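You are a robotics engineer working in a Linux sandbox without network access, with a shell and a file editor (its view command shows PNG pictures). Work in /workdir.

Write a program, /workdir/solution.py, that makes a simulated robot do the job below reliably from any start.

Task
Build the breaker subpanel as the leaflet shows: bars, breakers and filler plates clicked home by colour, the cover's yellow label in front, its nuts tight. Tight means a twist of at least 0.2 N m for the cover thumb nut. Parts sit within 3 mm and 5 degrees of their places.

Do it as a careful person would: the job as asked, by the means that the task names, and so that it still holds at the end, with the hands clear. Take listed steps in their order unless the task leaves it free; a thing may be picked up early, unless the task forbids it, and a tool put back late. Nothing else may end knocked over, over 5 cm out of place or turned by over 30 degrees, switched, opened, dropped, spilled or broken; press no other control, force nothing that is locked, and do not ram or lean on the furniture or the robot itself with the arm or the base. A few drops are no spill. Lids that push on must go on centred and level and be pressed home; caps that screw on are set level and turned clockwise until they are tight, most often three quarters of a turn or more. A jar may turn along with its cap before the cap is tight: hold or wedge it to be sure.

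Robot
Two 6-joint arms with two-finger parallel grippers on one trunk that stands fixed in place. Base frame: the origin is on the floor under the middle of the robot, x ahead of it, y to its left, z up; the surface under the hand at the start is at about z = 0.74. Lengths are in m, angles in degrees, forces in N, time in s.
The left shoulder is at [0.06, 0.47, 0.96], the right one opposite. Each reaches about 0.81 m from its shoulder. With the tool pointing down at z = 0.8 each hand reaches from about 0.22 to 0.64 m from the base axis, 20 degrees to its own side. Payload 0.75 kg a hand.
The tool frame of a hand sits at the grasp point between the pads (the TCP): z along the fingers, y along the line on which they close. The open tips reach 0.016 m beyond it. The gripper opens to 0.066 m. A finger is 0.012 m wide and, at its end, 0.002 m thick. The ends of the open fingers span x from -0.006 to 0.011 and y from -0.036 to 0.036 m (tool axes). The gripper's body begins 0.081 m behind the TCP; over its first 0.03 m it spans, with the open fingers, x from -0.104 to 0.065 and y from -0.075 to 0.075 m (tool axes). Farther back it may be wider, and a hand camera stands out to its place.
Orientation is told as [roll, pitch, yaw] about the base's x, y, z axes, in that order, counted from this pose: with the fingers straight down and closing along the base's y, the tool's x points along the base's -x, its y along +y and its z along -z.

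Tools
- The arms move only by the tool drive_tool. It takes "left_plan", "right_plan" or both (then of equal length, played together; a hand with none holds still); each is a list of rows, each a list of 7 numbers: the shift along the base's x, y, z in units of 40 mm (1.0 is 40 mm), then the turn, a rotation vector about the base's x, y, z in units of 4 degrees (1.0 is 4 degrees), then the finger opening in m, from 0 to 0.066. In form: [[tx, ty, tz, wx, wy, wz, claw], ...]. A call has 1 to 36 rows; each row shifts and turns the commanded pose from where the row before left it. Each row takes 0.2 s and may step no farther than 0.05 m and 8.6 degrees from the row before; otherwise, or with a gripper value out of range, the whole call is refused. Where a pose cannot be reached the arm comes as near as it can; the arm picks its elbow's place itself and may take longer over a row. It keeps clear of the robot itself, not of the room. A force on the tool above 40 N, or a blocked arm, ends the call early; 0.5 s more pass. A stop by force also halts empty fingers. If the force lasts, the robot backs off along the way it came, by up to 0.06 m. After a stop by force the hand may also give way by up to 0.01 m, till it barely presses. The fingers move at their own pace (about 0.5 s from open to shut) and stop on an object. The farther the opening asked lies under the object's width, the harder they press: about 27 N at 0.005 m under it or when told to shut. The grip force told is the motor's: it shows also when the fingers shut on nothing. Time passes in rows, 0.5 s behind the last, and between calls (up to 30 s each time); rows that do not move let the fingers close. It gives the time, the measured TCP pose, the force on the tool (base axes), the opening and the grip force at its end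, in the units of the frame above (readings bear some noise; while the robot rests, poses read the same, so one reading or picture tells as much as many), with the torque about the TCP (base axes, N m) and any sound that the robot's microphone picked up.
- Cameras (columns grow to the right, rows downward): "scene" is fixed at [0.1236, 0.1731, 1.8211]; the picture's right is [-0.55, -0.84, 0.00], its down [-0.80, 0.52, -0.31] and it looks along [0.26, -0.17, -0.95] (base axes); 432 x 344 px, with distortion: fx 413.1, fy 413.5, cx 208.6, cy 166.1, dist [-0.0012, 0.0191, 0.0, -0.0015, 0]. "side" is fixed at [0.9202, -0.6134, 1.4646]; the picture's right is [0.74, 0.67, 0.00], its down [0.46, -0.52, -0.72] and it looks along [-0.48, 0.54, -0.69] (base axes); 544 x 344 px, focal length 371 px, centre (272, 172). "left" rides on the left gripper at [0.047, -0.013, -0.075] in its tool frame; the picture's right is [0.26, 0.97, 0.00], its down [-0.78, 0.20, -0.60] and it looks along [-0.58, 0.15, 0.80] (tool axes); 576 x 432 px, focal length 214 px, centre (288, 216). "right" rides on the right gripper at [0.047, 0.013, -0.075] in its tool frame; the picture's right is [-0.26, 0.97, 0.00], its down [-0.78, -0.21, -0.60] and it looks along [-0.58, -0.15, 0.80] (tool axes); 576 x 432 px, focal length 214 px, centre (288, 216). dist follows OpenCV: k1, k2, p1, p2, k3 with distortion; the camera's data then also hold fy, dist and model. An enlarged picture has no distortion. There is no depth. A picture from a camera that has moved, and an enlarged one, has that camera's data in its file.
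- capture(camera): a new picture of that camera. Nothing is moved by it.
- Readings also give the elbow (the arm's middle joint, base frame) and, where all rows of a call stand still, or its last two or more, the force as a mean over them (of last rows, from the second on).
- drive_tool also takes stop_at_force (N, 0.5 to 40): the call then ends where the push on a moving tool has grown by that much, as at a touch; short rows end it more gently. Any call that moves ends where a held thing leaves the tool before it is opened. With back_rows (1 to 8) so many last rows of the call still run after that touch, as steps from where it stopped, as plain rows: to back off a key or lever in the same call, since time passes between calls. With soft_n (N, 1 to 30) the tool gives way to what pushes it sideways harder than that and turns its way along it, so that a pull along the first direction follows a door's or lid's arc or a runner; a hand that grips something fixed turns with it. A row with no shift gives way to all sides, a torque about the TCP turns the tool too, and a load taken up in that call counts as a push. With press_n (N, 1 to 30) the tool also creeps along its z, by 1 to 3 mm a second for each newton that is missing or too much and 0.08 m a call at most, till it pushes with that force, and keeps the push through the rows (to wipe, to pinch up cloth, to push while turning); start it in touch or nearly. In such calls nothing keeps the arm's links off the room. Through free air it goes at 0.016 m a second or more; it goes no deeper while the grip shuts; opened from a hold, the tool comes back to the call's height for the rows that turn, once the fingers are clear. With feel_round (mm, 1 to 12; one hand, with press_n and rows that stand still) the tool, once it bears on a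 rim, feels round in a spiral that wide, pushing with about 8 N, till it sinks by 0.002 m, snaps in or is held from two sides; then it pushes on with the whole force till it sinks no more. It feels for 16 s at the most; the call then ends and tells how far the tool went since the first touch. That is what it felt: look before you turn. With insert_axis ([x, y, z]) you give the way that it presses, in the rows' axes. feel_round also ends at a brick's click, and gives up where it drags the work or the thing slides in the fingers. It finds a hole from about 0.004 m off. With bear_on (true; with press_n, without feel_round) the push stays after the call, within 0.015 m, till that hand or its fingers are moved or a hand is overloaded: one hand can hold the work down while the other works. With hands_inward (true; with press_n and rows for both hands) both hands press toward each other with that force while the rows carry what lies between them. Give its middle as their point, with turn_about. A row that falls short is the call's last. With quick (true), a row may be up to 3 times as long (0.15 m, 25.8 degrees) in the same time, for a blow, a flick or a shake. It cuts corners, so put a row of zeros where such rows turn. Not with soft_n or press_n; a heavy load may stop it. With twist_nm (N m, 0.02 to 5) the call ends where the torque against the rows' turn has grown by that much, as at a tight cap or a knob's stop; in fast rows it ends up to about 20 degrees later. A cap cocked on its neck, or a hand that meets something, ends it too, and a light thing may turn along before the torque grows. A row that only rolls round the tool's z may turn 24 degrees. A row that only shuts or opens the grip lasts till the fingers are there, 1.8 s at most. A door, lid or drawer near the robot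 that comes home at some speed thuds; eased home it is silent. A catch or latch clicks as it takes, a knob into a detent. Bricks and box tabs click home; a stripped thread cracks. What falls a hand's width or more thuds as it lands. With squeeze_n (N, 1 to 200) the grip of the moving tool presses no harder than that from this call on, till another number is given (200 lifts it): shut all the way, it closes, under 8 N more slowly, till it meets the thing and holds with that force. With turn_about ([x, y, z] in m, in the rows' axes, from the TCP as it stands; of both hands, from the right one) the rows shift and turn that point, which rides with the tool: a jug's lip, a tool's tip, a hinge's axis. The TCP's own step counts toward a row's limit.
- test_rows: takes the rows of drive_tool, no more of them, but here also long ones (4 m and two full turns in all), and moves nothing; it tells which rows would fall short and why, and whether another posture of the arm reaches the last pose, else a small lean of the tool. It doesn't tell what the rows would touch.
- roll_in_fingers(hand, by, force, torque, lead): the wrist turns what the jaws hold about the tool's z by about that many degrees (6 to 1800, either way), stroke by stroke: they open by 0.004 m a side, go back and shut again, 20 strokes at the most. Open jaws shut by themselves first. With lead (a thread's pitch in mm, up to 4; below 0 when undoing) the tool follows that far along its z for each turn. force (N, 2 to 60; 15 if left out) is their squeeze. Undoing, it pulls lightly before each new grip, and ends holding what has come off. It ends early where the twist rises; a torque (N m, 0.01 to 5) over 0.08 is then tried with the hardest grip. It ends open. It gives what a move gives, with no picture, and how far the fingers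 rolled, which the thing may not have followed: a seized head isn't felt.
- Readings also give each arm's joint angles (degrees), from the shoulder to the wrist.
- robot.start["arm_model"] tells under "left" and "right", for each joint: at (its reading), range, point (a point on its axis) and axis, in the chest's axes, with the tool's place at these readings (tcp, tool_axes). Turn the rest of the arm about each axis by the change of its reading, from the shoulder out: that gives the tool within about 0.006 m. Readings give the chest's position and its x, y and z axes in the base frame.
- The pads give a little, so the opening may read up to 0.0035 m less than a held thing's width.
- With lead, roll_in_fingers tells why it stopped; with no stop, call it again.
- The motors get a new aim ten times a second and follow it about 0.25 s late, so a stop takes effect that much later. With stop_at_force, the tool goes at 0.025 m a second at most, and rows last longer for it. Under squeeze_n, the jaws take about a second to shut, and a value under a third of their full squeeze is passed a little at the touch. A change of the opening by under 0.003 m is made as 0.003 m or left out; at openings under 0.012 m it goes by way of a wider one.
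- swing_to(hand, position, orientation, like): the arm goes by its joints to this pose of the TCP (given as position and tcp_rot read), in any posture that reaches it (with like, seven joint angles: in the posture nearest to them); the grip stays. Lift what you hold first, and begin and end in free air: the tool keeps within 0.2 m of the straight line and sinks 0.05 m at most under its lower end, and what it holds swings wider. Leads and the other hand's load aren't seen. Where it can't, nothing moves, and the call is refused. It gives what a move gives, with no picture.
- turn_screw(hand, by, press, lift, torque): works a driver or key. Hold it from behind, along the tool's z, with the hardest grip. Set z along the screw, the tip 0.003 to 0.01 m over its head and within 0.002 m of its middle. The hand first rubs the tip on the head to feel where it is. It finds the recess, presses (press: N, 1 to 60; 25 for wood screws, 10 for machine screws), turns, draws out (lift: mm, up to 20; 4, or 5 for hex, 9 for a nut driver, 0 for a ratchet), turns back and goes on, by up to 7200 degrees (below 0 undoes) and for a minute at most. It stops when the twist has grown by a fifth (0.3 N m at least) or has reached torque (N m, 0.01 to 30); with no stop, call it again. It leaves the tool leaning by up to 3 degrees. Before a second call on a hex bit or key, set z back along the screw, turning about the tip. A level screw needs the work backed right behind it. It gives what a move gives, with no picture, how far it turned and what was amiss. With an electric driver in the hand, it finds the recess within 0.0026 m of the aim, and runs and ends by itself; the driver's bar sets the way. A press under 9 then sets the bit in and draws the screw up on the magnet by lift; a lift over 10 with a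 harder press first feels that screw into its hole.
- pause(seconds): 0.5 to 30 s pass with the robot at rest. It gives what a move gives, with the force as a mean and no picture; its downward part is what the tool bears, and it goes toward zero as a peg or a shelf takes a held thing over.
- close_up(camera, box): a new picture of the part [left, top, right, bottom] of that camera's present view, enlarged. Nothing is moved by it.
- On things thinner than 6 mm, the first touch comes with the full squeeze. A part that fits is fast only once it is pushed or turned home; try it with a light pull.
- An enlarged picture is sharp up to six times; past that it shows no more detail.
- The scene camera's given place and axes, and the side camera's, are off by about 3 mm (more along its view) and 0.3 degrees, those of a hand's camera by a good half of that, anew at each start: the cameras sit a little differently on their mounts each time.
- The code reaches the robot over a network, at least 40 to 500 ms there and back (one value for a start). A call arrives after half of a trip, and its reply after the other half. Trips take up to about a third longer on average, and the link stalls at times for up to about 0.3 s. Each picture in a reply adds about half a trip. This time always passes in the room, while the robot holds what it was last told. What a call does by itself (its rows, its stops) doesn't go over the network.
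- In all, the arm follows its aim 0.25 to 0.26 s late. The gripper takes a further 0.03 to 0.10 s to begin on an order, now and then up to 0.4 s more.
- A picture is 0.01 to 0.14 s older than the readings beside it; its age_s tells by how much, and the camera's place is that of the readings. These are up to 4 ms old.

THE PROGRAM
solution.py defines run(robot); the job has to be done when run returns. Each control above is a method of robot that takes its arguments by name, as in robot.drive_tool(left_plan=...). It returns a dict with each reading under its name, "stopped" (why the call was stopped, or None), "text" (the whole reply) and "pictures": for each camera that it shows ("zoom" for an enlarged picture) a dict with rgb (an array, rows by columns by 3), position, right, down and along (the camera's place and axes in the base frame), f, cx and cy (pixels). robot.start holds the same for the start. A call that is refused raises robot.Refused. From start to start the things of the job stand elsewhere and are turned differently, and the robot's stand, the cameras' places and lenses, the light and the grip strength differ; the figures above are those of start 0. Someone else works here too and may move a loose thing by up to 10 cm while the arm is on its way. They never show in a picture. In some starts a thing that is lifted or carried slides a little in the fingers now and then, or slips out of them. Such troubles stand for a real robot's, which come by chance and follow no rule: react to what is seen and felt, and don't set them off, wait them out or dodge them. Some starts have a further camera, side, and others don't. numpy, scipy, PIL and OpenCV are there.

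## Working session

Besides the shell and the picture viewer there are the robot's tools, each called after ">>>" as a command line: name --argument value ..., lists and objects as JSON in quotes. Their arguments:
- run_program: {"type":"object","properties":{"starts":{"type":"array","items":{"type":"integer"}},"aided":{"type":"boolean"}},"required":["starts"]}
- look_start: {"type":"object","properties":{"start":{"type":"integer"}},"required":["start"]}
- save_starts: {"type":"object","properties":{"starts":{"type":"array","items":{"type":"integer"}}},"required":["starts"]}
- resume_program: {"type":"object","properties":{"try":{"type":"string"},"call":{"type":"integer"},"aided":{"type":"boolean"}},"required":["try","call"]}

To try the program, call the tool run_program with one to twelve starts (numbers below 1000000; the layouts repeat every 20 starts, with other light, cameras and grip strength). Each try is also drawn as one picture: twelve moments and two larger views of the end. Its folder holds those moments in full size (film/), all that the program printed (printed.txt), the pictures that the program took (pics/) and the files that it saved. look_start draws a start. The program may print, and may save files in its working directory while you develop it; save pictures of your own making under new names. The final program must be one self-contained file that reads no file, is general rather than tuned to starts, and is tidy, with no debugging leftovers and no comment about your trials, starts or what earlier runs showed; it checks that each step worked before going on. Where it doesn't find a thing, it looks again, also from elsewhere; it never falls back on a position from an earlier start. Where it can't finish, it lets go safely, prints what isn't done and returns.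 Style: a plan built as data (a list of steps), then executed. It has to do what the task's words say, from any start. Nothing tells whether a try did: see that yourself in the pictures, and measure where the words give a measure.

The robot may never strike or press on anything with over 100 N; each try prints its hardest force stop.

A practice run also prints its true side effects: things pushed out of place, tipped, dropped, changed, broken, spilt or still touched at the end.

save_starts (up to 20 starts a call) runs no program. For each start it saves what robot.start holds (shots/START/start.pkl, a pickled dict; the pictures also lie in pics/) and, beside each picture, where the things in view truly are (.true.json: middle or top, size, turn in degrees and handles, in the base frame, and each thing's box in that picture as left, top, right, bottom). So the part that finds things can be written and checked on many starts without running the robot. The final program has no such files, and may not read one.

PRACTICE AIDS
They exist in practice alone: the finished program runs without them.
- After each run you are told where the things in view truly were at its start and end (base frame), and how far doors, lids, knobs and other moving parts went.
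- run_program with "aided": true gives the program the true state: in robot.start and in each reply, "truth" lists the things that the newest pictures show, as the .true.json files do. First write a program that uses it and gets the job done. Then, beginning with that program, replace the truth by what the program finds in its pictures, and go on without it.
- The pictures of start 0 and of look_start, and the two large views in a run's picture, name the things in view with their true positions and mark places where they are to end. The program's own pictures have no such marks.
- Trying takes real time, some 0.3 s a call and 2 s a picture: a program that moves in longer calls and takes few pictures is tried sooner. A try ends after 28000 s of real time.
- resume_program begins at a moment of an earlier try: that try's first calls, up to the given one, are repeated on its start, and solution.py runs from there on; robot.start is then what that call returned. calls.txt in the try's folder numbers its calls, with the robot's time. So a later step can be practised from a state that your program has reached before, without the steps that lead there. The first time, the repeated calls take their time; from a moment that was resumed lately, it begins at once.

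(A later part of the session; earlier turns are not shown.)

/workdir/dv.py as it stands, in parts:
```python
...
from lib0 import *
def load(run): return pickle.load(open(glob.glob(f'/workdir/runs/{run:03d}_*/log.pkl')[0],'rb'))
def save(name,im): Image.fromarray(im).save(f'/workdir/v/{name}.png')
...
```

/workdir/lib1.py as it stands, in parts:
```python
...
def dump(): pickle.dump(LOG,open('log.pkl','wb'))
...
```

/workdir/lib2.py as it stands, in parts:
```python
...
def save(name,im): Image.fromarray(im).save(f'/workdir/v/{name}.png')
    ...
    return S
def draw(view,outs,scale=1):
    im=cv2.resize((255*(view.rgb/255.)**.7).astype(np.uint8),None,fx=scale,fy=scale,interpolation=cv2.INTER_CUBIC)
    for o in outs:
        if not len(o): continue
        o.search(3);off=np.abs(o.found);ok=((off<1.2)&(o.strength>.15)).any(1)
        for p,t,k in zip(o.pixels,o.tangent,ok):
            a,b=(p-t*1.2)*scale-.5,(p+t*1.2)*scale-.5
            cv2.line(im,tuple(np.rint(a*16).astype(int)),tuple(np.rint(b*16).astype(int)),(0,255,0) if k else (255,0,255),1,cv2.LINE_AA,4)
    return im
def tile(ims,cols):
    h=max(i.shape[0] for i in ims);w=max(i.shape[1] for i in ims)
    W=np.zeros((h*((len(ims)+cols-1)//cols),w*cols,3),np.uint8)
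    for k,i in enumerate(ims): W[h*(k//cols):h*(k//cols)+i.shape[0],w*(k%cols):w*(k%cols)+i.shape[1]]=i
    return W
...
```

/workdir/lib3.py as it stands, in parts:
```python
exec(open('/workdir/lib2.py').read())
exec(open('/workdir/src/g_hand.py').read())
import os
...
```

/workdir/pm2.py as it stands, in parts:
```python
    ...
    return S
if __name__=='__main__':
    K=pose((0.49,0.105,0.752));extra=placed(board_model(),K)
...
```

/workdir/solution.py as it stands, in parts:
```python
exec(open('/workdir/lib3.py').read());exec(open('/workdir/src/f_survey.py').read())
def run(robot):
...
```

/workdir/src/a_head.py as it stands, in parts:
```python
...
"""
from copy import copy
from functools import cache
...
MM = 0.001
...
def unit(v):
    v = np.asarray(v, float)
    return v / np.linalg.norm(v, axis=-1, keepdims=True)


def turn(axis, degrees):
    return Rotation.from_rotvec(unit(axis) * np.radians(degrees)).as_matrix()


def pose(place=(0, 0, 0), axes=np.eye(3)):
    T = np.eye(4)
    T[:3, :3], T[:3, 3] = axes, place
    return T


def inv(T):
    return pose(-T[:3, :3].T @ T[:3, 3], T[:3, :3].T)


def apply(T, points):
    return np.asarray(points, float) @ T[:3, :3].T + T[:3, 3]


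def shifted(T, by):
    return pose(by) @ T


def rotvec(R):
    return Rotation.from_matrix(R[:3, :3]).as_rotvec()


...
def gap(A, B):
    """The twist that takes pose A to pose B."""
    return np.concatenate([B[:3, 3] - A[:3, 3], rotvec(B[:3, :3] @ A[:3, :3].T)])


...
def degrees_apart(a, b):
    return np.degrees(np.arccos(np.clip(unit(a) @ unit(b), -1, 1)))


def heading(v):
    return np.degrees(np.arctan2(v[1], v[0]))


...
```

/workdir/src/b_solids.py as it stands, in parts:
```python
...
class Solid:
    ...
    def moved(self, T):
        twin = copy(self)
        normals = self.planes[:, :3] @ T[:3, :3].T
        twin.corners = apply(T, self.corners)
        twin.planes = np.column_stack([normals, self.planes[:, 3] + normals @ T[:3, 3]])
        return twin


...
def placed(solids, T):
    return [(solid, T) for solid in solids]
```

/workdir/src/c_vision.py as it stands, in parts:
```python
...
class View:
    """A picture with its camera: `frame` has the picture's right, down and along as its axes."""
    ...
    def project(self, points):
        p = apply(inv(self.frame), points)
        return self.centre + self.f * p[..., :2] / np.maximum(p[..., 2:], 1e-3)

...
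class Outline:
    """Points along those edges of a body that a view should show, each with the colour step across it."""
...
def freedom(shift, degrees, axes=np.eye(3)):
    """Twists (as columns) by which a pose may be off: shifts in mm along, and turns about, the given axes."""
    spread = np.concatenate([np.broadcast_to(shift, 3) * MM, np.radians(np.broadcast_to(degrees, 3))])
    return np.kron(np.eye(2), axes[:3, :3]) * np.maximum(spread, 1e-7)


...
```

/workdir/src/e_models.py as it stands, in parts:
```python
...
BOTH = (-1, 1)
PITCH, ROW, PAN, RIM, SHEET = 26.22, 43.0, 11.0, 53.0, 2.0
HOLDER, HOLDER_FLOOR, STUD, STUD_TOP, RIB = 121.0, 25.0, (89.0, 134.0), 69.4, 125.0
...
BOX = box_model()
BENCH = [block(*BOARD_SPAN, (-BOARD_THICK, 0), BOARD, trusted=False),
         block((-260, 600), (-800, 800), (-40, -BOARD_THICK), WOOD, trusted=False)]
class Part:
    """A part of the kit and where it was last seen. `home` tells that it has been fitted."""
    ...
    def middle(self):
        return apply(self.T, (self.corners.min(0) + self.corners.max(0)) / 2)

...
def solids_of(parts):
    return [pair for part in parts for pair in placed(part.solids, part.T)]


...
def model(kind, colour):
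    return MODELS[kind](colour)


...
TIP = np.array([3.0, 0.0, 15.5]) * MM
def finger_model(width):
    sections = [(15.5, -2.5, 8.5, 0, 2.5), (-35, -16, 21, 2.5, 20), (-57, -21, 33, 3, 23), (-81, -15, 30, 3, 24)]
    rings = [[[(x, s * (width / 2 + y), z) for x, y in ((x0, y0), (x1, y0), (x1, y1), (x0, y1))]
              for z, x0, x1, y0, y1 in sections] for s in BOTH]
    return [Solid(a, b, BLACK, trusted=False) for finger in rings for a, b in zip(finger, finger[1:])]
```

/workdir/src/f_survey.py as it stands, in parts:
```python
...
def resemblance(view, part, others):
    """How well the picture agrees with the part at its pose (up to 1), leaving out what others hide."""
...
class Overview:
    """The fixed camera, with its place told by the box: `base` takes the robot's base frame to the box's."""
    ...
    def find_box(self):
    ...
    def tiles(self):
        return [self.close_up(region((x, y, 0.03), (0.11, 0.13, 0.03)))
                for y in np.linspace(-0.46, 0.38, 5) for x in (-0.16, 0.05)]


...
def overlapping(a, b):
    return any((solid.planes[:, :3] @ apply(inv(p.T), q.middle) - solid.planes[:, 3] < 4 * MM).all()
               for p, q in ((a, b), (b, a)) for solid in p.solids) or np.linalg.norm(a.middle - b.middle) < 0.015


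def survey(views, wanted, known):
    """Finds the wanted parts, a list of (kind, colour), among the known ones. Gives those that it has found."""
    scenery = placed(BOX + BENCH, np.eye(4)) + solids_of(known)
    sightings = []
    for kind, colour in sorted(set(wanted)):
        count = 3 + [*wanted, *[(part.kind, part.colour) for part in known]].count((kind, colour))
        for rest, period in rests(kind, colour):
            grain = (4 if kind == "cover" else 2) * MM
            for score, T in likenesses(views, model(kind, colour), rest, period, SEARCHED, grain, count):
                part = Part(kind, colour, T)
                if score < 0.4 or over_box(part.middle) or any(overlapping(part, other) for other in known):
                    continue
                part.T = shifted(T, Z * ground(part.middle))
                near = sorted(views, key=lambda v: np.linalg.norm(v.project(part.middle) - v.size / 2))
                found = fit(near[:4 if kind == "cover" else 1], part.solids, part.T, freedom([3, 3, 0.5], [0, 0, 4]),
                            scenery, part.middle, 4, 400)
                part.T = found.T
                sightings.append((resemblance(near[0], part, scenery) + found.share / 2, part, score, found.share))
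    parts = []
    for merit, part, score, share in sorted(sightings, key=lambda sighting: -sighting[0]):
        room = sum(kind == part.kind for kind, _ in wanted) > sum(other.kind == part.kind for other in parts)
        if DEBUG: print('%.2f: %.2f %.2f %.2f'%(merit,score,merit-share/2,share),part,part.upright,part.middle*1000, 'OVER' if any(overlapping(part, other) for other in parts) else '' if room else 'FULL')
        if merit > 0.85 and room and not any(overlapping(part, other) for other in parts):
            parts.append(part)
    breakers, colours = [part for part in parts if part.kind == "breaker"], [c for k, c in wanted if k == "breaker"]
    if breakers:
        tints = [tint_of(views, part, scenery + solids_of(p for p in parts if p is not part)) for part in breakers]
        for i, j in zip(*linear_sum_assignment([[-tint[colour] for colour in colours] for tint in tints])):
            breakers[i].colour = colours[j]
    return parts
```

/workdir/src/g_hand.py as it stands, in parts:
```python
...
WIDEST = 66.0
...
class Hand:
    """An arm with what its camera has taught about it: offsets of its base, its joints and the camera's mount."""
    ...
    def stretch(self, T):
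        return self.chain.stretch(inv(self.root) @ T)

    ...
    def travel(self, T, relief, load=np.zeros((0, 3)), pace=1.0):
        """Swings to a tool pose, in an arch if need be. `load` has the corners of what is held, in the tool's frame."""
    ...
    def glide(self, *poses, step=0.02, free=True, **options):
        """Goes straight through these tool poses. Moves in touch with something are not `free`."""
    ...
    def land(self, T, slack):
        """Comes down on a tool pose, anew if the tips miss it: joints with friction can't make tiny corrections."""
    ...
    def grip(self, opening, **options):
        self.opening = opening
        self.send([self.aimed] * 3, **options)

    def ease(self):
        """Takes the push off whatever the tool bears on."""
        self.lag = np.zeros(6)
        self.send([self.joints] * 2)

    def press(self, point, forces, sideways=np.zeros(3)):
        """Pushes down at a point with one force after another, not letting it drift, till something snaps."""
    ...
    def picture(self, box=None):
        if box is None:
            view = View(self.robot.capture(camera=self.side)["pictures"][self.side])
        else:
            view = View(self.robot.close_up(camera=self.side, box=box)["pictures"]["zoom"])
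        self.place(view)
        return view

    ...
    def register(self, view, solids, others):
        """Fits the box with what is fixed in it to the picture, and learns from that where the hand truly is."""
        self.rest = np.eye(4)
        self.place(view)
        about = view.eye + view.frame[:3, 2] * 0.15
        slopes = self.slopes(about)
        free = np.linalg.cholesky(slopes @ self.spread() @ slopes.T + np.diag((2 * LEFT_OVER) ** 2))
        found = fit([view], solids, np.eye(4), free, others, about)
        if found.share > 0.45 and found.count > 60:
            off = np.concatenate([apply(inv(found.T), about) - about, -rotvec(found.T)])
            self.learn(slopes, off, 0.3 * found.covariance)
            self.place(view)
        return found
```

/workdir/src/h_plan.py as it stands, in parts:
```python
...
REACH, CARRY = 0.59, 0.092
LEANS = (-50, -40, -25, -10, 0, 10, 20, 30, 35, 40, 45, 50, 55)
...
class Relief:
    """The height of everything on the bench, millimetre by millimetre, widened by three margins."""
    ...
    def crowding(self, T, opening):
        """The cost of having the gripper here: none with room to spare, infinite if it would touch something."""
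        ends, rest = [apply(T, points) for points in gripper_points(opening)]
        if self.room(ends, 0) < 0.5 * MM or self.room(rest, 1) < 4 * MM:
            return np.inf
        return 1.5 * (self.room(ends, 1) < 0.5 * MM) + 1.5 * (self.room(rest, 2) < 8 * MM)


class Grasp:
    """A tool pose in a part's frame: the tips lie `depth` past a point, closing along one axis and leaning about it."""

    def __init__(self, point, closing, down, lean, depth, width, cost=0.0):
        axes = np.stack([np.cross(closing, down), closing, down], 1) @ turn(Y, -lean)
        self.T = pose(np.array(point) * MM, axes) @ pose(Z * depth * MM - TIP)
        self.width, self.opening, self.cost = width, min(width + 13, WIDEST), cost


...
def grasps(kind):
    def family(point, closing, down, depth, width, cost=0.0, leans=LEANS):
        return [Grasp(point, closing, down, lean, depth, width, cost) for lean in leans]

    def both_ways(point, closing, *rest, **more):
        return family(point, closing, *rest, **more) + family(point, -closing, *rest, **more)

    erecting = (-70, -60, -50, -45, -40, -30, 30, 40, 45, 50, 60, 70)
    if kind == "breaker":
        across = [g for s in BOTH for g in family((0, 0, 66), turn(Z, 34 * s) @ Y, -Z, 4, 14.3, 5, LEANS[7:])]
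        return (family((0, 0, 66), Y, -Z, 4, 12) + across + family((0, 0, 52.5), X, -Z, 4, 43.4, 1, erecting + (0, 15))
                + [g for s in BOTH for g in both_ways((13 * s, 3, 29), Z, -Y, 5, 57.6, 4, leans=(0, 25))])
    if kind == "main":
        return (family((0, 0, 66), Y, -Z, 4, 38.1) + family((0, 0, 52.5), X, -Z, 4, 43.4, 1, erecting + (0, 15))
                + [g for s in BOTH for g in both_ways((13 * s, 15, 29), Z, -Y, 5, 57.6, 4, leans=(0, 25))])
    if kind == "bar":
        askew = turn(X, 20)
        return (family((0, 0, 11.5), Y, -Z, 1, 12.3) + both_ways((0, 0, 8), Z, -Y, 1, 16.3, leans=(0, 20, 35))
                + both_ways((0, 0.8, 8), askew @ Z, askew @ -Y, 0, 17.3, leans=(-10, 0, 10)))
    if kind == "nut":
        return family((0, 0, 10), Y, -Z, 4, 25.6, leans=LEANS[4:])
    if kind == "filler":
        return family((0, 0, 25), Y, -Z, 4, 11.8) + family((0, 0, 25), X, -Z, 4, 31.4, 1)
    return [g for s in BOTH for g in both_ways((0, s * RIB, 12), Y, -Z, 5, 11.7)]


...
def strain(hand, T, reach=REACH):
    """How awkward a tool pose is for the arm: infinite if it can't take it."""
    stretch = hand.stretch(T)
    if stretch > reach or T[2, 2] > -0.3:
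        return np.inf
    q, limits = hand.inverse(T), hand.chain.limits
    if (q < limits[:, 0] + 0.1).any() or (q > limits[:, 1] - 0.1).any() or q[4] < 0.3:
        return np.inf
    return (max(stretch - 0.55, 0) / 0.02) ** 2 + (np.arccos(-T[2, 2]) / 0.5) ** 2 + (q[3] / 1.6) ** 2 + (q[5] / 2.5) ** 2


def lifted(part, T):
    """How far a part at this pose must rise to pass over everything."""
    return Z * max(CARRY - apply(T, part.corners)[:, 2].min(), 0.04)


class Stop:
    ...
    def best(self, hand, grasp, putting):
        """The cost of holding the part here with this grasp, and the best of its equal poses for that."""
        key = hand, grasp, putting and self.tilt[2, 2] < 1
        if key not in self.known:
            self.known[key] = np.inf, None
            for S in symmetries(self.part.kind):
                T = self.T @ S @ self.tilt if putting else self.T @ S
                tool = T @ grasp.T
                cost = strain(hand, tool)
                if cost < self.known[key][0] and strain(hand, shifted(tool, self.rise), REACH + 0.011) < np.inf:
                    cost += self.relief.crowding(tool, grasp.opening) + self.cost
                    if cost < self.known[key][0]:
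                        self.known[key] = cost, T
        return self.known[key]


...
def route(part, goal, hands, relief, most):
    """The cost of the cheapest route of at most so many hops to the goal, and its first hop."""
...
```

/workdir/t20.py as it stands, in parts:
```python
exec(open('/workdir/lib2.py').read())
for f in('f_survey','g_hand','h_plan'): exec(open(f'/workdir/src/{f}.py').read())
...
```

```bash
cd /workdir && python3 - <<'EOF'
s=open('src/h_plan.py').read()
s=s.replace("(np.arccos(-T[2, 2]) / 0.5) ** 2","(degrees_apart(T[:3, 2], -Z) / 29) ** 2")
s=s.replace("lean, depth, width, cost=0.0):\n        axes","lean, depth, width, cost, spare):\n        axes").replace("min(width + 13, WIDEST)","min(width + spare, WIDEST)")
s=s.replace("cost=0.0, leans=LEANS):\n        return [Grasp(point, closing, down, lean, depth, width, cost)","cost=0.0, leans=LEANS, spare=13):\n        return [Grasp(point, closing, down, lean, depth, width, cost, spare)")
s=s.replace("17.3, leans=(-10, 0, 10))","17.3, leans=(-10, 0, 10), spare=7)")
s=s.replace("cost += self.relief.crowding(tool, grasp.opening) + self.cost","cost += self.cost + max(self.relief.crowding(tool, width) for width in (grasp.opening, grasp.width))")
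open('src/h_plan.py','w').write(s)
EOF
cat > src/i_job.py <<'EOF'


# ---------------------------------------------------------------- the plan

Step = namedtuple("Step", "kind colour place")


def seat(x, y, z):
    return pose(np.array([x, y, z]) * MM)


PLAN = [
    Step("bar", "white", seat(0, HOLDER, HOLDER_FLOOR)),
    Step("bar", "green", seat(0, -HOLDER, HOLDER_FLOOR)),
    Step("main", "yellow", seat(ROW, 2.5 * PITCH, PAN)),
    *[Step("breaker", colour, seat(ROW, (1 - k) * PITCH, PAN))
      for k, colour in enumerate(["red", "red", "green", "blue"])],
    *[Step("breaker", colour, seat(-ROW, (3 - k) * PITCH, PAN))
      for k, colour in enumerate(["blue", "red", "blue", "green", "red", "blue"])],
    Step("cover", "steel", seat(0, 0, RIM)),
    *[Step("nut", "silver", seat(i * STUD[0], j * STUD[1], RIM + SHEET)) for i in BOTH for j in BOTH],
    *[Step("filler", "orange", seat(i * ROW, -3 * PITCH, RIM + SHEET - 5)) for i in (1, -1)],
]

# How high over its seat a part first meets its guides, and how far it keeps off its neighbour till then (mm).
ENTRY = {"bar": (7, 0), "main": (11, 0), "breaker": (11, 5), "cover": (17, 0), "nut": (15, 0), "filler": (6, 4)}
CALIBRATION = [((-0.14, 0.06, 0.16), 5, -20), ((-0.06, 0.12, 0.15), 25, -80), ((-0.1, 0.03, 0.15), 35, 5)]
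PUSHES = (4, 8, 12, 15, 18, 21, 24, 27, 30, 30)


# ---------------------------------------------------------------- the job

class Setback(Exception):
    """Something has gone wrong that a new look may mend."""


def leaning(place, lean, towards):
    """A tool pose whose fingers point down, tilted by `lean` towards a heading."""
    return pose(place, turn(Z, towards) @ turn(Y, -lean) @ DOWN)


class Job:
    def __init__(self, robot):
        self.overview = Overview(robot, "scene")
        self.hands = [Hand(robot, side, self.overview.base) for side in ("left", "right")]
        self.parts, self.parked, self.taught = [], set(), set()
        self.wanted = [(step.kind, step.colour) for step in PLAN]

    # ------------------------------------------------ knowing where things are

    def relief(self, without=None):
        return Relief([part for part in self.parts if part is not without], self.overview.base)

    def scenery(self, hand, without=None):
        return (placed(BOX + BENCH, np.eye(4)) + placed(finger_model(hand.width), hand.tool)
                + solids_of(part for part in self.parts if part is not without))

    def park(self, hand):
        if hand not in self.parked:
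            outward = 55 if hand.side == "left" else -55
            place = hand.chain.shoulder + turn(Z, outward) @ X * 0.24 + Z * 0.06
            hand.travel(hand.root @ leaning(place, 0, outward), self.relief())
            self.parked.add(hand)

    def begin(self):
        for hand in self.hands:
            self.park(hand)
        if not self.overview.find_box():
            return False
        for hand in self.hands:
            hand.base = self.overview.base
        self.take_stock()
        return True

    def take_stock(self):
        """Checks with the fixed camera that the loose parts are where they were, and finds those that are not."""
        for hand in self.hands:
            self.park(hand)
        views = self.overview.tiles()
        known = [part for part in self.parts if part.home or still_there(views, part, self.parts)]
        missing = list((Counter(self.wanted) - Counter((part.kind, part.colour) for part in known)).elements())
        self.parts = known + survey(views, missing, known)
        note("stock: searched", missing[:3], len(missing), "have", len(self.parts), [(str(p), p.upright, p.middle[:2] / MM) for p in self.parts[len(known):]][:3])  #dev

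    def call(self, hand):
        """Gets the other arm out of the way. At its first call, the hand learns its offsets from looks at the box."""
        for other in self.hands:
            if other is not hand:
                self.park(other)
        self.parked.discard(hand)
        if hand not in self.taught:
            mirror, hand.opening, sights = 1 if hand.side == "left" else -1, WIDEST, 0
            for place, lean, towards in CALIBRATION * 2:
                T = leaning(np.multiply(place, (1, mirror, 1)), lean, towards * mirror)
                while hand.stretch(T) > 0.575:
                    T = shifted(T, unit(apply(hand.root, hand.chain.shoulder) - T[:3, 3]) * [0.01, 0.01, 0])
                hand.travel(T, self.relief())
                sights += self.look(hand)[1]
                if sights == len(CALIBRATION):
                    self.taught.add(hand)
                    return
            raise Setback(f"the {hand.side} hand does not see the box")

    def look(self, hand, part=None, held=None):
        """A picture from the hand, placed by the box and what is fitted in it; and whether that was seen well."""
        if held is not None:
            part.T = hand.tool @ held
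        view = hand.picture()
        landmarks = BOX + [solid.moved(T) for solid, T in solids_of(p for p in self.parts if p.home and p is not part)]
        others = (placed(BENCH, np.eye(4)) + placed(finger_model(hand.width), hand.tool)
                  + solids_of(p for p in self.parts if not p.home or p is part))
        placed_well = hand.register(view, landmarks, others)
        keep(view, hand, self.parts, part)  #dev
        return view, placed_well

    def sight(self, hand, part, free):
        """Looks at a part that lies still, and corrects its pose. Tells whether it is about where it was thought."""
        view, _ = self.look(hand)
        found = fit([view], part.solids, part.T, free, self.scenery(hand, part), part.middle, 4)
        likeness = resemblance(view, Part(part.kind, part.colour, found.T), self.scenery(hand, part))
        note("sight", part, "share %.2f n %d like %.2f" % (found.share, found.count, likeness), gap(part.T, found.T)[:3] / MM, np.degrees(gap(part.T, found.T)[3:]))  #dev
        keep(None, hand, [Part(part.kind, part.colour, found.T)], None)  #dev
        if found.share + likeness < 0.85 or found.count < 12:
            return False
        part.T = found.T
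        return True

    def in_hand(self, hand, part, held):
        """Looks at the part between the fingers and gives its pose in the tool's frame."""
        view, _ = self.look(hand, part, held)
        for shift, degrees in ((1.5, 3), (4, 9)):
            found = fit([view], part.solids, hand.tool @ held, freedom(shift, degrees), self.scenery(hand, part),
                        apply(hand.tool, TIP), 4)
            g = gap(hand.tool @ held, found.T)  #dev
            note("in hand share %.2f n %d" % (found.share, found.count), g[:3] / MM, np.degrees(g[3:]), "at", found.T[:3, 3] / MM, np.degrees(rotvec(found.T)), "w %.1f" % hand.width)  #dev
            keep(None, hand, [Part(part.kind, part.colour, found.T)], None)  #dev
            if found.share > 0.4:
                return inv(hand.tool) @ found.T
        return held

    # ------------------------------------------------ moving parts

    def choose(self, step):
        """The part for this step that is easiest to bring there, and the first hop of its route."""
        spare = [part for part in self.parts if not part.home and (part.kind, part.colour) == step[:2]]
        spare.sort(key=lambda part: (not part.upright, np.linalg.norm(part.middle[:2] - (-0.17, 0))))
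        ways = [(*route(part, step.place, self.hands, self.relief(part), 1), part) for part in spare]
        for part in spare:
            if min(way[0] for way in ways) > (26 if part is spare[0] else 1000):
                ways.append((*route(part, step.place, self.hands, self.relief(part), 4), part))
        cost, hop, part = min(ways, key=lambda way: way[0], default=(np.inf, None, None))
        if hop is None:
            raise Setback("no way to it" if spare else "not found")
        note("\nHOP", part, "UL"[not part.upright], "cost %.0f" % cost, hop.hand.side, "w", hop.grasp.width, "lean %.0f %.0f" % tuple(degrees_apart((T @ hop.grasp.T)[:3, 2], -Z) for T in (hop.start, hop.end)), hop.start[:3, 3] / MM, hop.end[:3, 3] / MM, "t", hop.hand.reading["clock"])  #dev
        return part, hop

    def fetch(self, part, hop):
        """Takes the part up, and gives its pose in the tool's frame."""
        hand, grasp, part.T = hop.hand, hop.grasp, hop.start
        self.call(hand)
        hand.opening, rise = grasp.opening, lifted(part, hop.start)
        hand.travel(shifted(part.T @ grasp.T, rise), self.relief())
        hand.glide(shifted(part.T @ grasp.T, Z * 0.028))
        if not self.sight(hand, part, freedom([3, 3, 1], [0.4, 0.4, 0 if part.kind == "nut" else 3])):
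            raise Setback("it is not where it was")
        if not hand.land(part.T @ grasp.T, 1.8 * MM):
            raise Setback("the fingers do not get to it")
        held = inv(hand.tool) @ part.T
        hand.grip(0)
        note("gripped %.1f" % hand.width, "expected", grasp.width)  #dev
        if abs(hand.width - grasp.width) > 3:
            hand.grip(grasp.opening)
            raise Setback("the fingers have missed it")
        held[1, 3] = inv(grasp.T)[1, 3]
        hand.glide(shifted(hand.tool, rise))
        return held

    def bring(self, part, hop, held, above):
        """Carries the part to a pose above its destination and looks how it sits in the fingers."""
        hand, level = hop.hand, above[2, 3] - hop.end[2, 3]
        hover = shifted(above, lifted(part, hop.end) - Z * level) @ inv(held)
        hand.travel(hover, self.relief(part), apply(held, part.corners))
        self.check_grip(hop)
        hand.glide(above @ inv(held))
        return self.in_hand(hand, part, held)

    def check_grip(self, hop):
        if hop.hand.width < hop.grasp.width - 4:
            raise Setback("it has slipped out")

    def leave(self, hand, part, opening):
        hand.ease()
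        hand.grip(opening)
        hand.glide(shifted(hand.tool, Z * 0.028), step=0.01)

    def set_down(self, part, hop, held):
        hand = hop.hand
        held = self.bring(part, hop, held, shifted(hop.end, Z * 0.02))
        hand.glide(shifted(hop.end, -Z * MM) @ inv(held), step=0.007, free=False)
        note("set", gap(hop.end, hand.tool @ held)[:3] / MM)  #dev
        self.leave(hand, part, hop.grasp.opening)
        part.T = hop.then
        if not self.sight(hand, part, freedom([3, 3, 1], [0.4, 0.4, 0 if part.kind == "nut" else 3])):
            raise Setback("it does not stand as it was put")

    def insert(self, part, hop, held):
        """Lowers the part into its guides. Gives its pose in the tool's frame."""
        hand, goal = hop.hand, hop.end
        entry, aside = np.array(ENTRY[part.kind]) * MM
        above = shifted(goal, (0, -aside, entry + 0.018))
        held = self.bring(part, hop, held, above)
        for attempt in range(4):
            hand.land(shifted(goal, Z * (entry + 3 * MM)) @ inv(held), 2 * MM)
            hand.glide(shifted(goal, -Z * 2 * MM) @ inv(held), step=0.005, free=False)
            note("lowered", gap(goal, hand.tool @ held)[:3] / MM, np.degrees(gap(goal, hand.tool @ held)[3:]))  #dev
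            if (hand.tool @ held)[2, 3] - goal[2, 3] > entry - 3 * MM:
                turns = np.linspace(0, 4 * np.pi, 17)[1:]
                hand.glide(*[shifted(goal, (a * np.cos(a) / 4 * MM, a * np.sin(a) / 4 * MM, -2 * MM)) @ inv(held) for a in turns],
                           shifted(goal, -Z * 2 * MM) @ inv(held), free=False)
                note("wiggled", gap(goal, hand.tool @ held)[:3] / MM)  #dev
            if (hand.tool @ held)[2, 3] - goal[2, 3] < entry - 3 * MM:
                return held
            hand.glide(above @ inv(held))
            held = self.in_hand(hand, part, held)
        raise Setback("it does not go in")

    def click(self, part, hop, held):
        hand = hop.hand
        hand.sounds = ""
        held = self.insert(part, hop, held)
        snapped = hand.press(apply(hand.tool, TIP), PUSHES)
        part.T = hand.tool @ held
        self.leave(hand, part, hop.grasp.opening)
        self.sight(hand, part, freedom(2, 2))
        note("RESULT", part, snapped, gap(hop.end, part.T)[:3] / MM, np.degrees(gap(hop.end, part.T)[3:]))  #dev
        part.home, part.T = True, hop.end

    def do(self, step):
        for attempt in range(7):
            try:
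                part, hop = self.choose(step)
                held = self.fetch(part, hop)
                if not hop.last:
                    self.set_down(part, hop, held)
                else:
                    {"cover": self.cover, "nut": self.nut}.get(part.kind, self.click)(part, hop, held)
                self.rise(hop.hand)
                if part.home:
                    return True
            except Setback as setback:
                print(f"{step.colour} {step.kind}: {setback}; looking again")
                for hand in self.hands:
                    self.rise(hand)
                self.take_stock()
        return False

    def rise(self, hand):
        height = apply(hand.tool, TIP)[2]
        if height < CARRY:
            hand.glide(shifted(hand.tool, Z * (CARRY + 0.01 - height)))

    def cover(self, part, hop, held):
        hand = hop.hand
        held = self.insert(part, hop, held)
        part.T = hand.tool @ held
        self.leave(hand, part, hop.grasp.opening)
        self.sight(hand, part, freedom(2, 1))
        note("RESULT", part, gap(hop.end, part.T)[:3] / MM, np.degrees(gap(hop.end, part.T)[3:]))  #dev
        part.home = True

    def nut(self, part, hop, held):
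        hand = hop.hand
        held = self.insert(part, hop, held)
        part.T = hand.tool @ held
        self.leave(hand, part, hop.grasp.opening)
        self.sight(hand, part, freedom(2, [2, 2, 0]))
        note("RESULT", part, gap(hop.end, part.T)[:3] / MM, np.degrees(gap(hop.end, part.T)[3:]))  #dev
        part.home = True


def run(robot):
    job = Job(robot)
    if not job.begin():
        print("Not done: the box was not found.")
        return
    for step in PLAN:
        if not job.do(step):
            print(f"Not done: {step.colour} {step.kind}")
EOF
python3 - <<'EOF'
s=open('/workdir/src/f_survey.py').read()
s=s.replace('def survey(views','''def nearest(views, part):
    """The views that show a part best."""
    views = sorted(views, key=lambda view: np.linalg.norm(view.project(part.middle) - view.size / 2))
    return views[:4 if part.kind == "cover" else 1]


def merit(views, part, scenery):
    """Fits a part that lies flat to the views, and tells how well they bear it out."""
    found = fit(nearest(views, part), part.solids, part.T, freedom([3, 3, 0.5], [0, 0, 4]), scenery, part.middle, 4, 400)
    part.T = found.T
    return resemblance(nearest(views, part)[0], part, scenery) + found.share / 2


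def still_there(views, part, parts):
    scenery = placed(BOX + BENCH, np.eye(4)) + solids_of(other for other in parts if other is not part)
    return part.T[2, 3] < 0.04 and merit(views, part, scenery) > 0.95


def survey(views''')
a=s.index('                near = sorted(views, key=lambda v:');b=s.index('    breakers, colours =')
s=s[:a]+'''                sightings.append((merit(views, part, scenery), part))
    parts = []
    for score, part in sorted(sightings, key=lambda sighting: -sighting[0]):
        room = sum(kind == part.kind for kind, _ in wanted) > sum(other.kind == part.kind for other in parts)
        if score > 0.85 and room and not any(overlapping(part, other) for other in parts):
            parts.append(part)
'''+s[b:]
open('/workdir/src/f_survey.py','w').write(s)
s=open('/workdir/src/a_head.py').read().replace('from copy import copy','from collections import Counter, namedtuple\nfrom copy import copy');open('/workdir/src/a_head.py','w').write(s)
s=open('/workdir/src/g_hand.py').read()
s=s.replace('''        if found.share > 0.45 and found.count > 60:
''','''        note("   look share %.2f n %d" % (found.share, found.count), (apply(found.T, about) - about) / MM)  #dev
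        good = found.share > 0.45 and found.count > 60
        if good:
''').replace("            self.place(view)\n        return found","            self.place(view)\n        return good")
open('/workdir/src/g_hand.py','w').write(s)
EOF
cat > devtools.py <<'EOF'


# ---- dev tools
import os,pickle,time,traceback
np.set_printoptions(precision=1,suppress=True,linewidth=220,floatmode='fixed')
cv2.setNumThreads(1)
_print=print
def note(*a):
    with open('log.txt','a') as f: _print(*a,file=f)
def print(*a): note('PRINT',*a);_print(*a)
def startno(): return int(os.getcwd().split('start')[-1])
KEPT=[]
def keep(view,hand,parts,part):
    if view is None:
        KEPT[-1]['fits']+=[(p.kind,p.colour,p.T) for p in parts]
    else:
        KEPT.append(dict(rgb=view.rgb,f=view.f,centre=view.centre,frame=view.frame,tool=hand.tool,side=hand.side,width=hand.width,error=hand.error.copy(),parts=[(p.kind,p.colour,p.T,p.home) for p in parts],fits=[]));note('   [pic %d t %.0f]'%(len(KEPT)-1,hand.reading['clock']))
    os.makedirs('kept',exist_ok=True);pickle.dump(KEPT[-1],open('kept/%03d.pkl'%(len(KEPT)-1),'wb'))
    if len(KEPT)>1: KEPT[-2]=None
EOF
cat > build.py <<'EOF'
"""build.py [final | devfile]"""
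import sys,glob
s=''.join(open(f).read() for f in sorted(glob.glob('/workdir/src/*.py')))
if sys.argv[1:]==['final']: s=''.join(l for l in s.splitlines(True) if not l.rstrip().endswith('#dev'))
else: s+=open('/workdir/devtools.py').read()+''.join(open(f).read() for f in sys.argv[1:])
compile(s,'solution.py','exec');open('/workdir/solution.py','w').write(s);print(len(s.splitlines()),'lines')
EOF
cat > show.py <<'EOF'
"""show.py RUNDIR cols scale idx... : kept pictures with the fitted outlines"""
import sys,glob
exec(''.join(open(f).read() for f in sorted(glob.glob('/workdir/src/*.py'))))
import pickle
from PIL import Image
src=open('/workdir/lib2.py').read();exec(src[src.index('def draw'):src.index('OFF=')])
def load(d,i):
    p=pickle.load(open(f'{d}/kept/{int(i):03d}.pkl','rb'));F=p['frame']
    return p,View(dict(rgb=p['rgb'],f=p['f'],cx=p['centre'][0],cy=p['centre'][1],position=F[:3,3],right=F[:3,0],down=F[:3,1],along=F[:3,2]))
if __name__=='__main__':
    d=glob.glob('/workdir/runs/'+sys.argv[1])[0];ims=[];sc=float(sys.argv[3])
    for i in sys.argv[4:]:
        p,v=load(d,i);fing=placed(finger_model(p['width']),p['tool'])
        outs=[Outline(v,model(k,c),T,fing+placed(BOX+BENCH,np.eye(4)),4) for k,c,T in p['fits'][-1:]] or [Outline(v,BOX,np.eye(4),fing+[s for k,c,T,h in p['parts'] for s in placed(model(k,c),T)])]
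        im=draw(v,outs,sc);cv2.putText(im,str(i),(5,20),0,.7,(255,255,0),2);ims.append(im)
    Image.fromarray(tile(ims,int(sys.argv[2]))).save('/workdir/v/m.png')
EOF
cat > dev1.py <<'EOF'
def run(robot):
    s=startno();job=Job(robot)
    try:
        job.begin()
        steps=PLAN[:5]+PLAN[7:9] if s<20 else [PLAN[13],PLAN[14],PLAN[16],PLAN[18],PLAN[19]]
        for step in steps:
            if not job.do(step): print('Not done',step[:2])
    except Exception: note(traceback.format_exc())
EOF
python3 build.py dev1.py; python3 t20.py 5 | head -8;  python3 t20.py 0 1 2 4 6 7 9 10 18
```

```text
1515 lines
5 white bar      L 30 r w17 (-180, 104) ln20 s0.529 q  -7  41  109 -> (-160,  79) ln52 s0.534 q -63  57   21 0.5s
5 white bar      U 16 l w12 (-160,  79) ln19 s0.485 q -20  40   55 -> (   0, 121) ln19 s0.569 q  16  59  -50 0.0s
5 green bar      L 23 r w17 (-148, -32) ln22 s0.425 q   6  21  103 -> (-160, -40) ln52 s0.544 q -48  84   30 0.7s
5 green bar      U 10 r w12 (-160, -40) ln 9 s0.467 q   2  42  -12 -> (   0,-121) ln 9 s0.541 q  -6  59   37 0.0s
5 yellow main    L 45 l w43 (-178, 202) ln20 s0.384 q -31  39  -80 -> (-160, 239) ln70 s0.312 q 108  64 -164 1.7s
5 yellow main    U 23 l w38 (-160, 239) ln50 s0.543 q  27 104   32 -> (  43,  65) ln50 s0.575 q  52  49  100 0.1s
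5 red breaker    U 33 l w12 ( -42, 244) ln 0 s0.522 q   0  66  -31 -> (-160, 159) ln 0 s0.484 q   0  60  -77 2.1s
5 red breaker    U 23 r w14 (-160, 159) ln39 s0.534 q   5  24   -7 -> (  43,  26) ln39 s0.560 q -10  31   15 0.2s
0 NO WAY bar green
0 hops 21 7s
1 white bar      L 40 l w16 (-160,  95) ln 0 s0.530 q   0  62   48 -> (-152, 115) ln 0 s0.506 q   0  57 -102 0.3s
1 NO WAY breaker red
1 red breaker    U 43 l w12 ( -42, 245) ln 0 s0.542 q   0  70  -24 -> (-160, 119) ln 0 s0.513 q   0  65  -42 1.3s
1 green breaker  U 42 l w12 (  69, 245) ln29 s0.545 q  17  41  -34 -> (-160, 119) ln29 s0.438 q  39  38  -80 1.4s
1 blue breaker   U 36 l w12 ( -42, 185) ln 9 s0.537 q   6  60  -34 -> (-160, 119) ln 9 s0.501 q  11  61  -81 1.5s
1 red breaker    L 34 l w43 (-168, 335) ln20 s0.465 q  15  65   36 -> (-142, 189) ln19 s0.503 q  20  64   59 2.2s
1 NO WAY filler orange
1 hops 27 16s
2 blue breaker   U 35 l w12 ( -42, 185) ln 0 s0.502 q   0  63  -27 -> (-160,  79) ln 0 s0.469 q   0  58  -75 1.9s
2 green breaker  L 41 l w57 (  69, 261) ln 0 s0.554 q   0  67   13 -> (-160,  74) ln 0 s0.483 q   0  54  -50 0.5s
2 NO WAY filler orange
2 hops 23 8s
4 green breaker  L 33 l w57 (  49, 273) ln 0 s0.545 q   0  65  -34 -> ( -90, 217) ln 0 s0.434 q   0  47   15 0.7s
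4 hops 28 16s
6 NO WAY bar green
6 hops 21 8s
7 blue breaker   U 35 l w12 ( -42, 184) ln 0 s0.502 q   0  63  -27 -> (-160,  79) ln 0 s0.469 q   0  58  -75 2.1s
7 NO WAY filler orange
7 hops 23 8s
9 yellow main    L 33 l w43 (-152, 246) ln20 s0.513 q   2  78    7 -> (-142, 229) ln19 s0.455 q  19  61   48 0.7s
9 red breaker    L 36 l w57 ( -61, 406) ln 0 s0.416 q   0  45  -41 -> (-142, 189) ln 0 s0.459 q   0  51  -21 0.5s
9 hops 27 13s
10 hops 23 8s
18 blue breaker   L 35 l w43 (  74, 386) ln20 s0.578 q  16  83   54 -> (-160, 119) ln70 s0.344 q-117  59  160 1.7s
18 hops 27 14s
```

```bash
cd /workdir && ls src && wc -l src/*.py && cat build.py devtools.py dev1.py
```

```text
a_head.py
b_solids.py
c_vision.py
d_chain.py
e_models.py
f_survey.py
g_hand.py
h_plan.py
i_job.py
   78 src/a_head.py
   79 src/b_solids.py
  205 src/c_vision.py
   65 src/d_chain.py
  149 src/e_models.py
  196 src/f_survey.py
  231 src/g_hand.py
  197 src/h_plan.py
  288 src/i_job.py
 1488 total
"""build.py [final | devfile]"""
import sys,glob
s=''.join(open(f).read() for f in sorted(glob.glob('/workdir/src/*.py')))
if sys.argv[1:]==['final']: s=''.join(l for l in s.splitlines(True) if not l.rstrip().endswith('#dev'))
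else: s+=open('/workdir/devtools.py').read()+''.join(open(f).read() for f in sys.argv[1:])
compile(s,'solution.py','exec');open('/workdir/solution.py','w').write(s);print(len(s.splitlines()),'lines')


# ---- dev tools
import os,pickle,time,traceback
np.set_printoptions(precision=1,suppress=True,linewidth=220,floatmode='fixed')
cv2.setNumThreads(1)
_print=print
def note(*a):
    with open('log.txt','a') as f: _print(*a,file=f)
def print(*a): note('PRINT',*a);_print(*a)
def startno(): return int(os.getcwd().split('start')[-1])
KEPT=[]
def keep(view,hand,parts,part):
    if view is None:
        KEPT[-1]['fits']+=[(p.kind,p.colour,p.T) for p in parts]
    else:
        KEPT.append(dict(rgb=view.rgb,f=view.f,centre=view.centre,frame=view.frame,tool=hand.tool,side=hand.side,width=hand.width,error=hand.error.copy(),parts=[(p.kind,p.colour,p.T,p.home) for p in parts],fits=[]));note('   [pic %d t %.0f]'%(len(KEPT)-1,hand.reading['clock']))
    os.makedirs('kept',exist_ok=True);pickle.dump(KEPT[-1],open('kept/%03d.pkl'%(len(KEPT)-1),'wb'))
    if len(KEPT)>1: KEPT[-2]=None
def run(robot):
    s=startno();job=Job(robot)
    try:
        job.begin()
        steps=PLAN[:5]+PLAN[7:9] if s<20 else [PLAN[13],PLAN[14],PLAN[16],PLAN[18],PLAN[19]]
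        for step in steps:
            if not job.do(step): print('Not done',step[:2])
    except Exception: note(traceback.format_exc())
```

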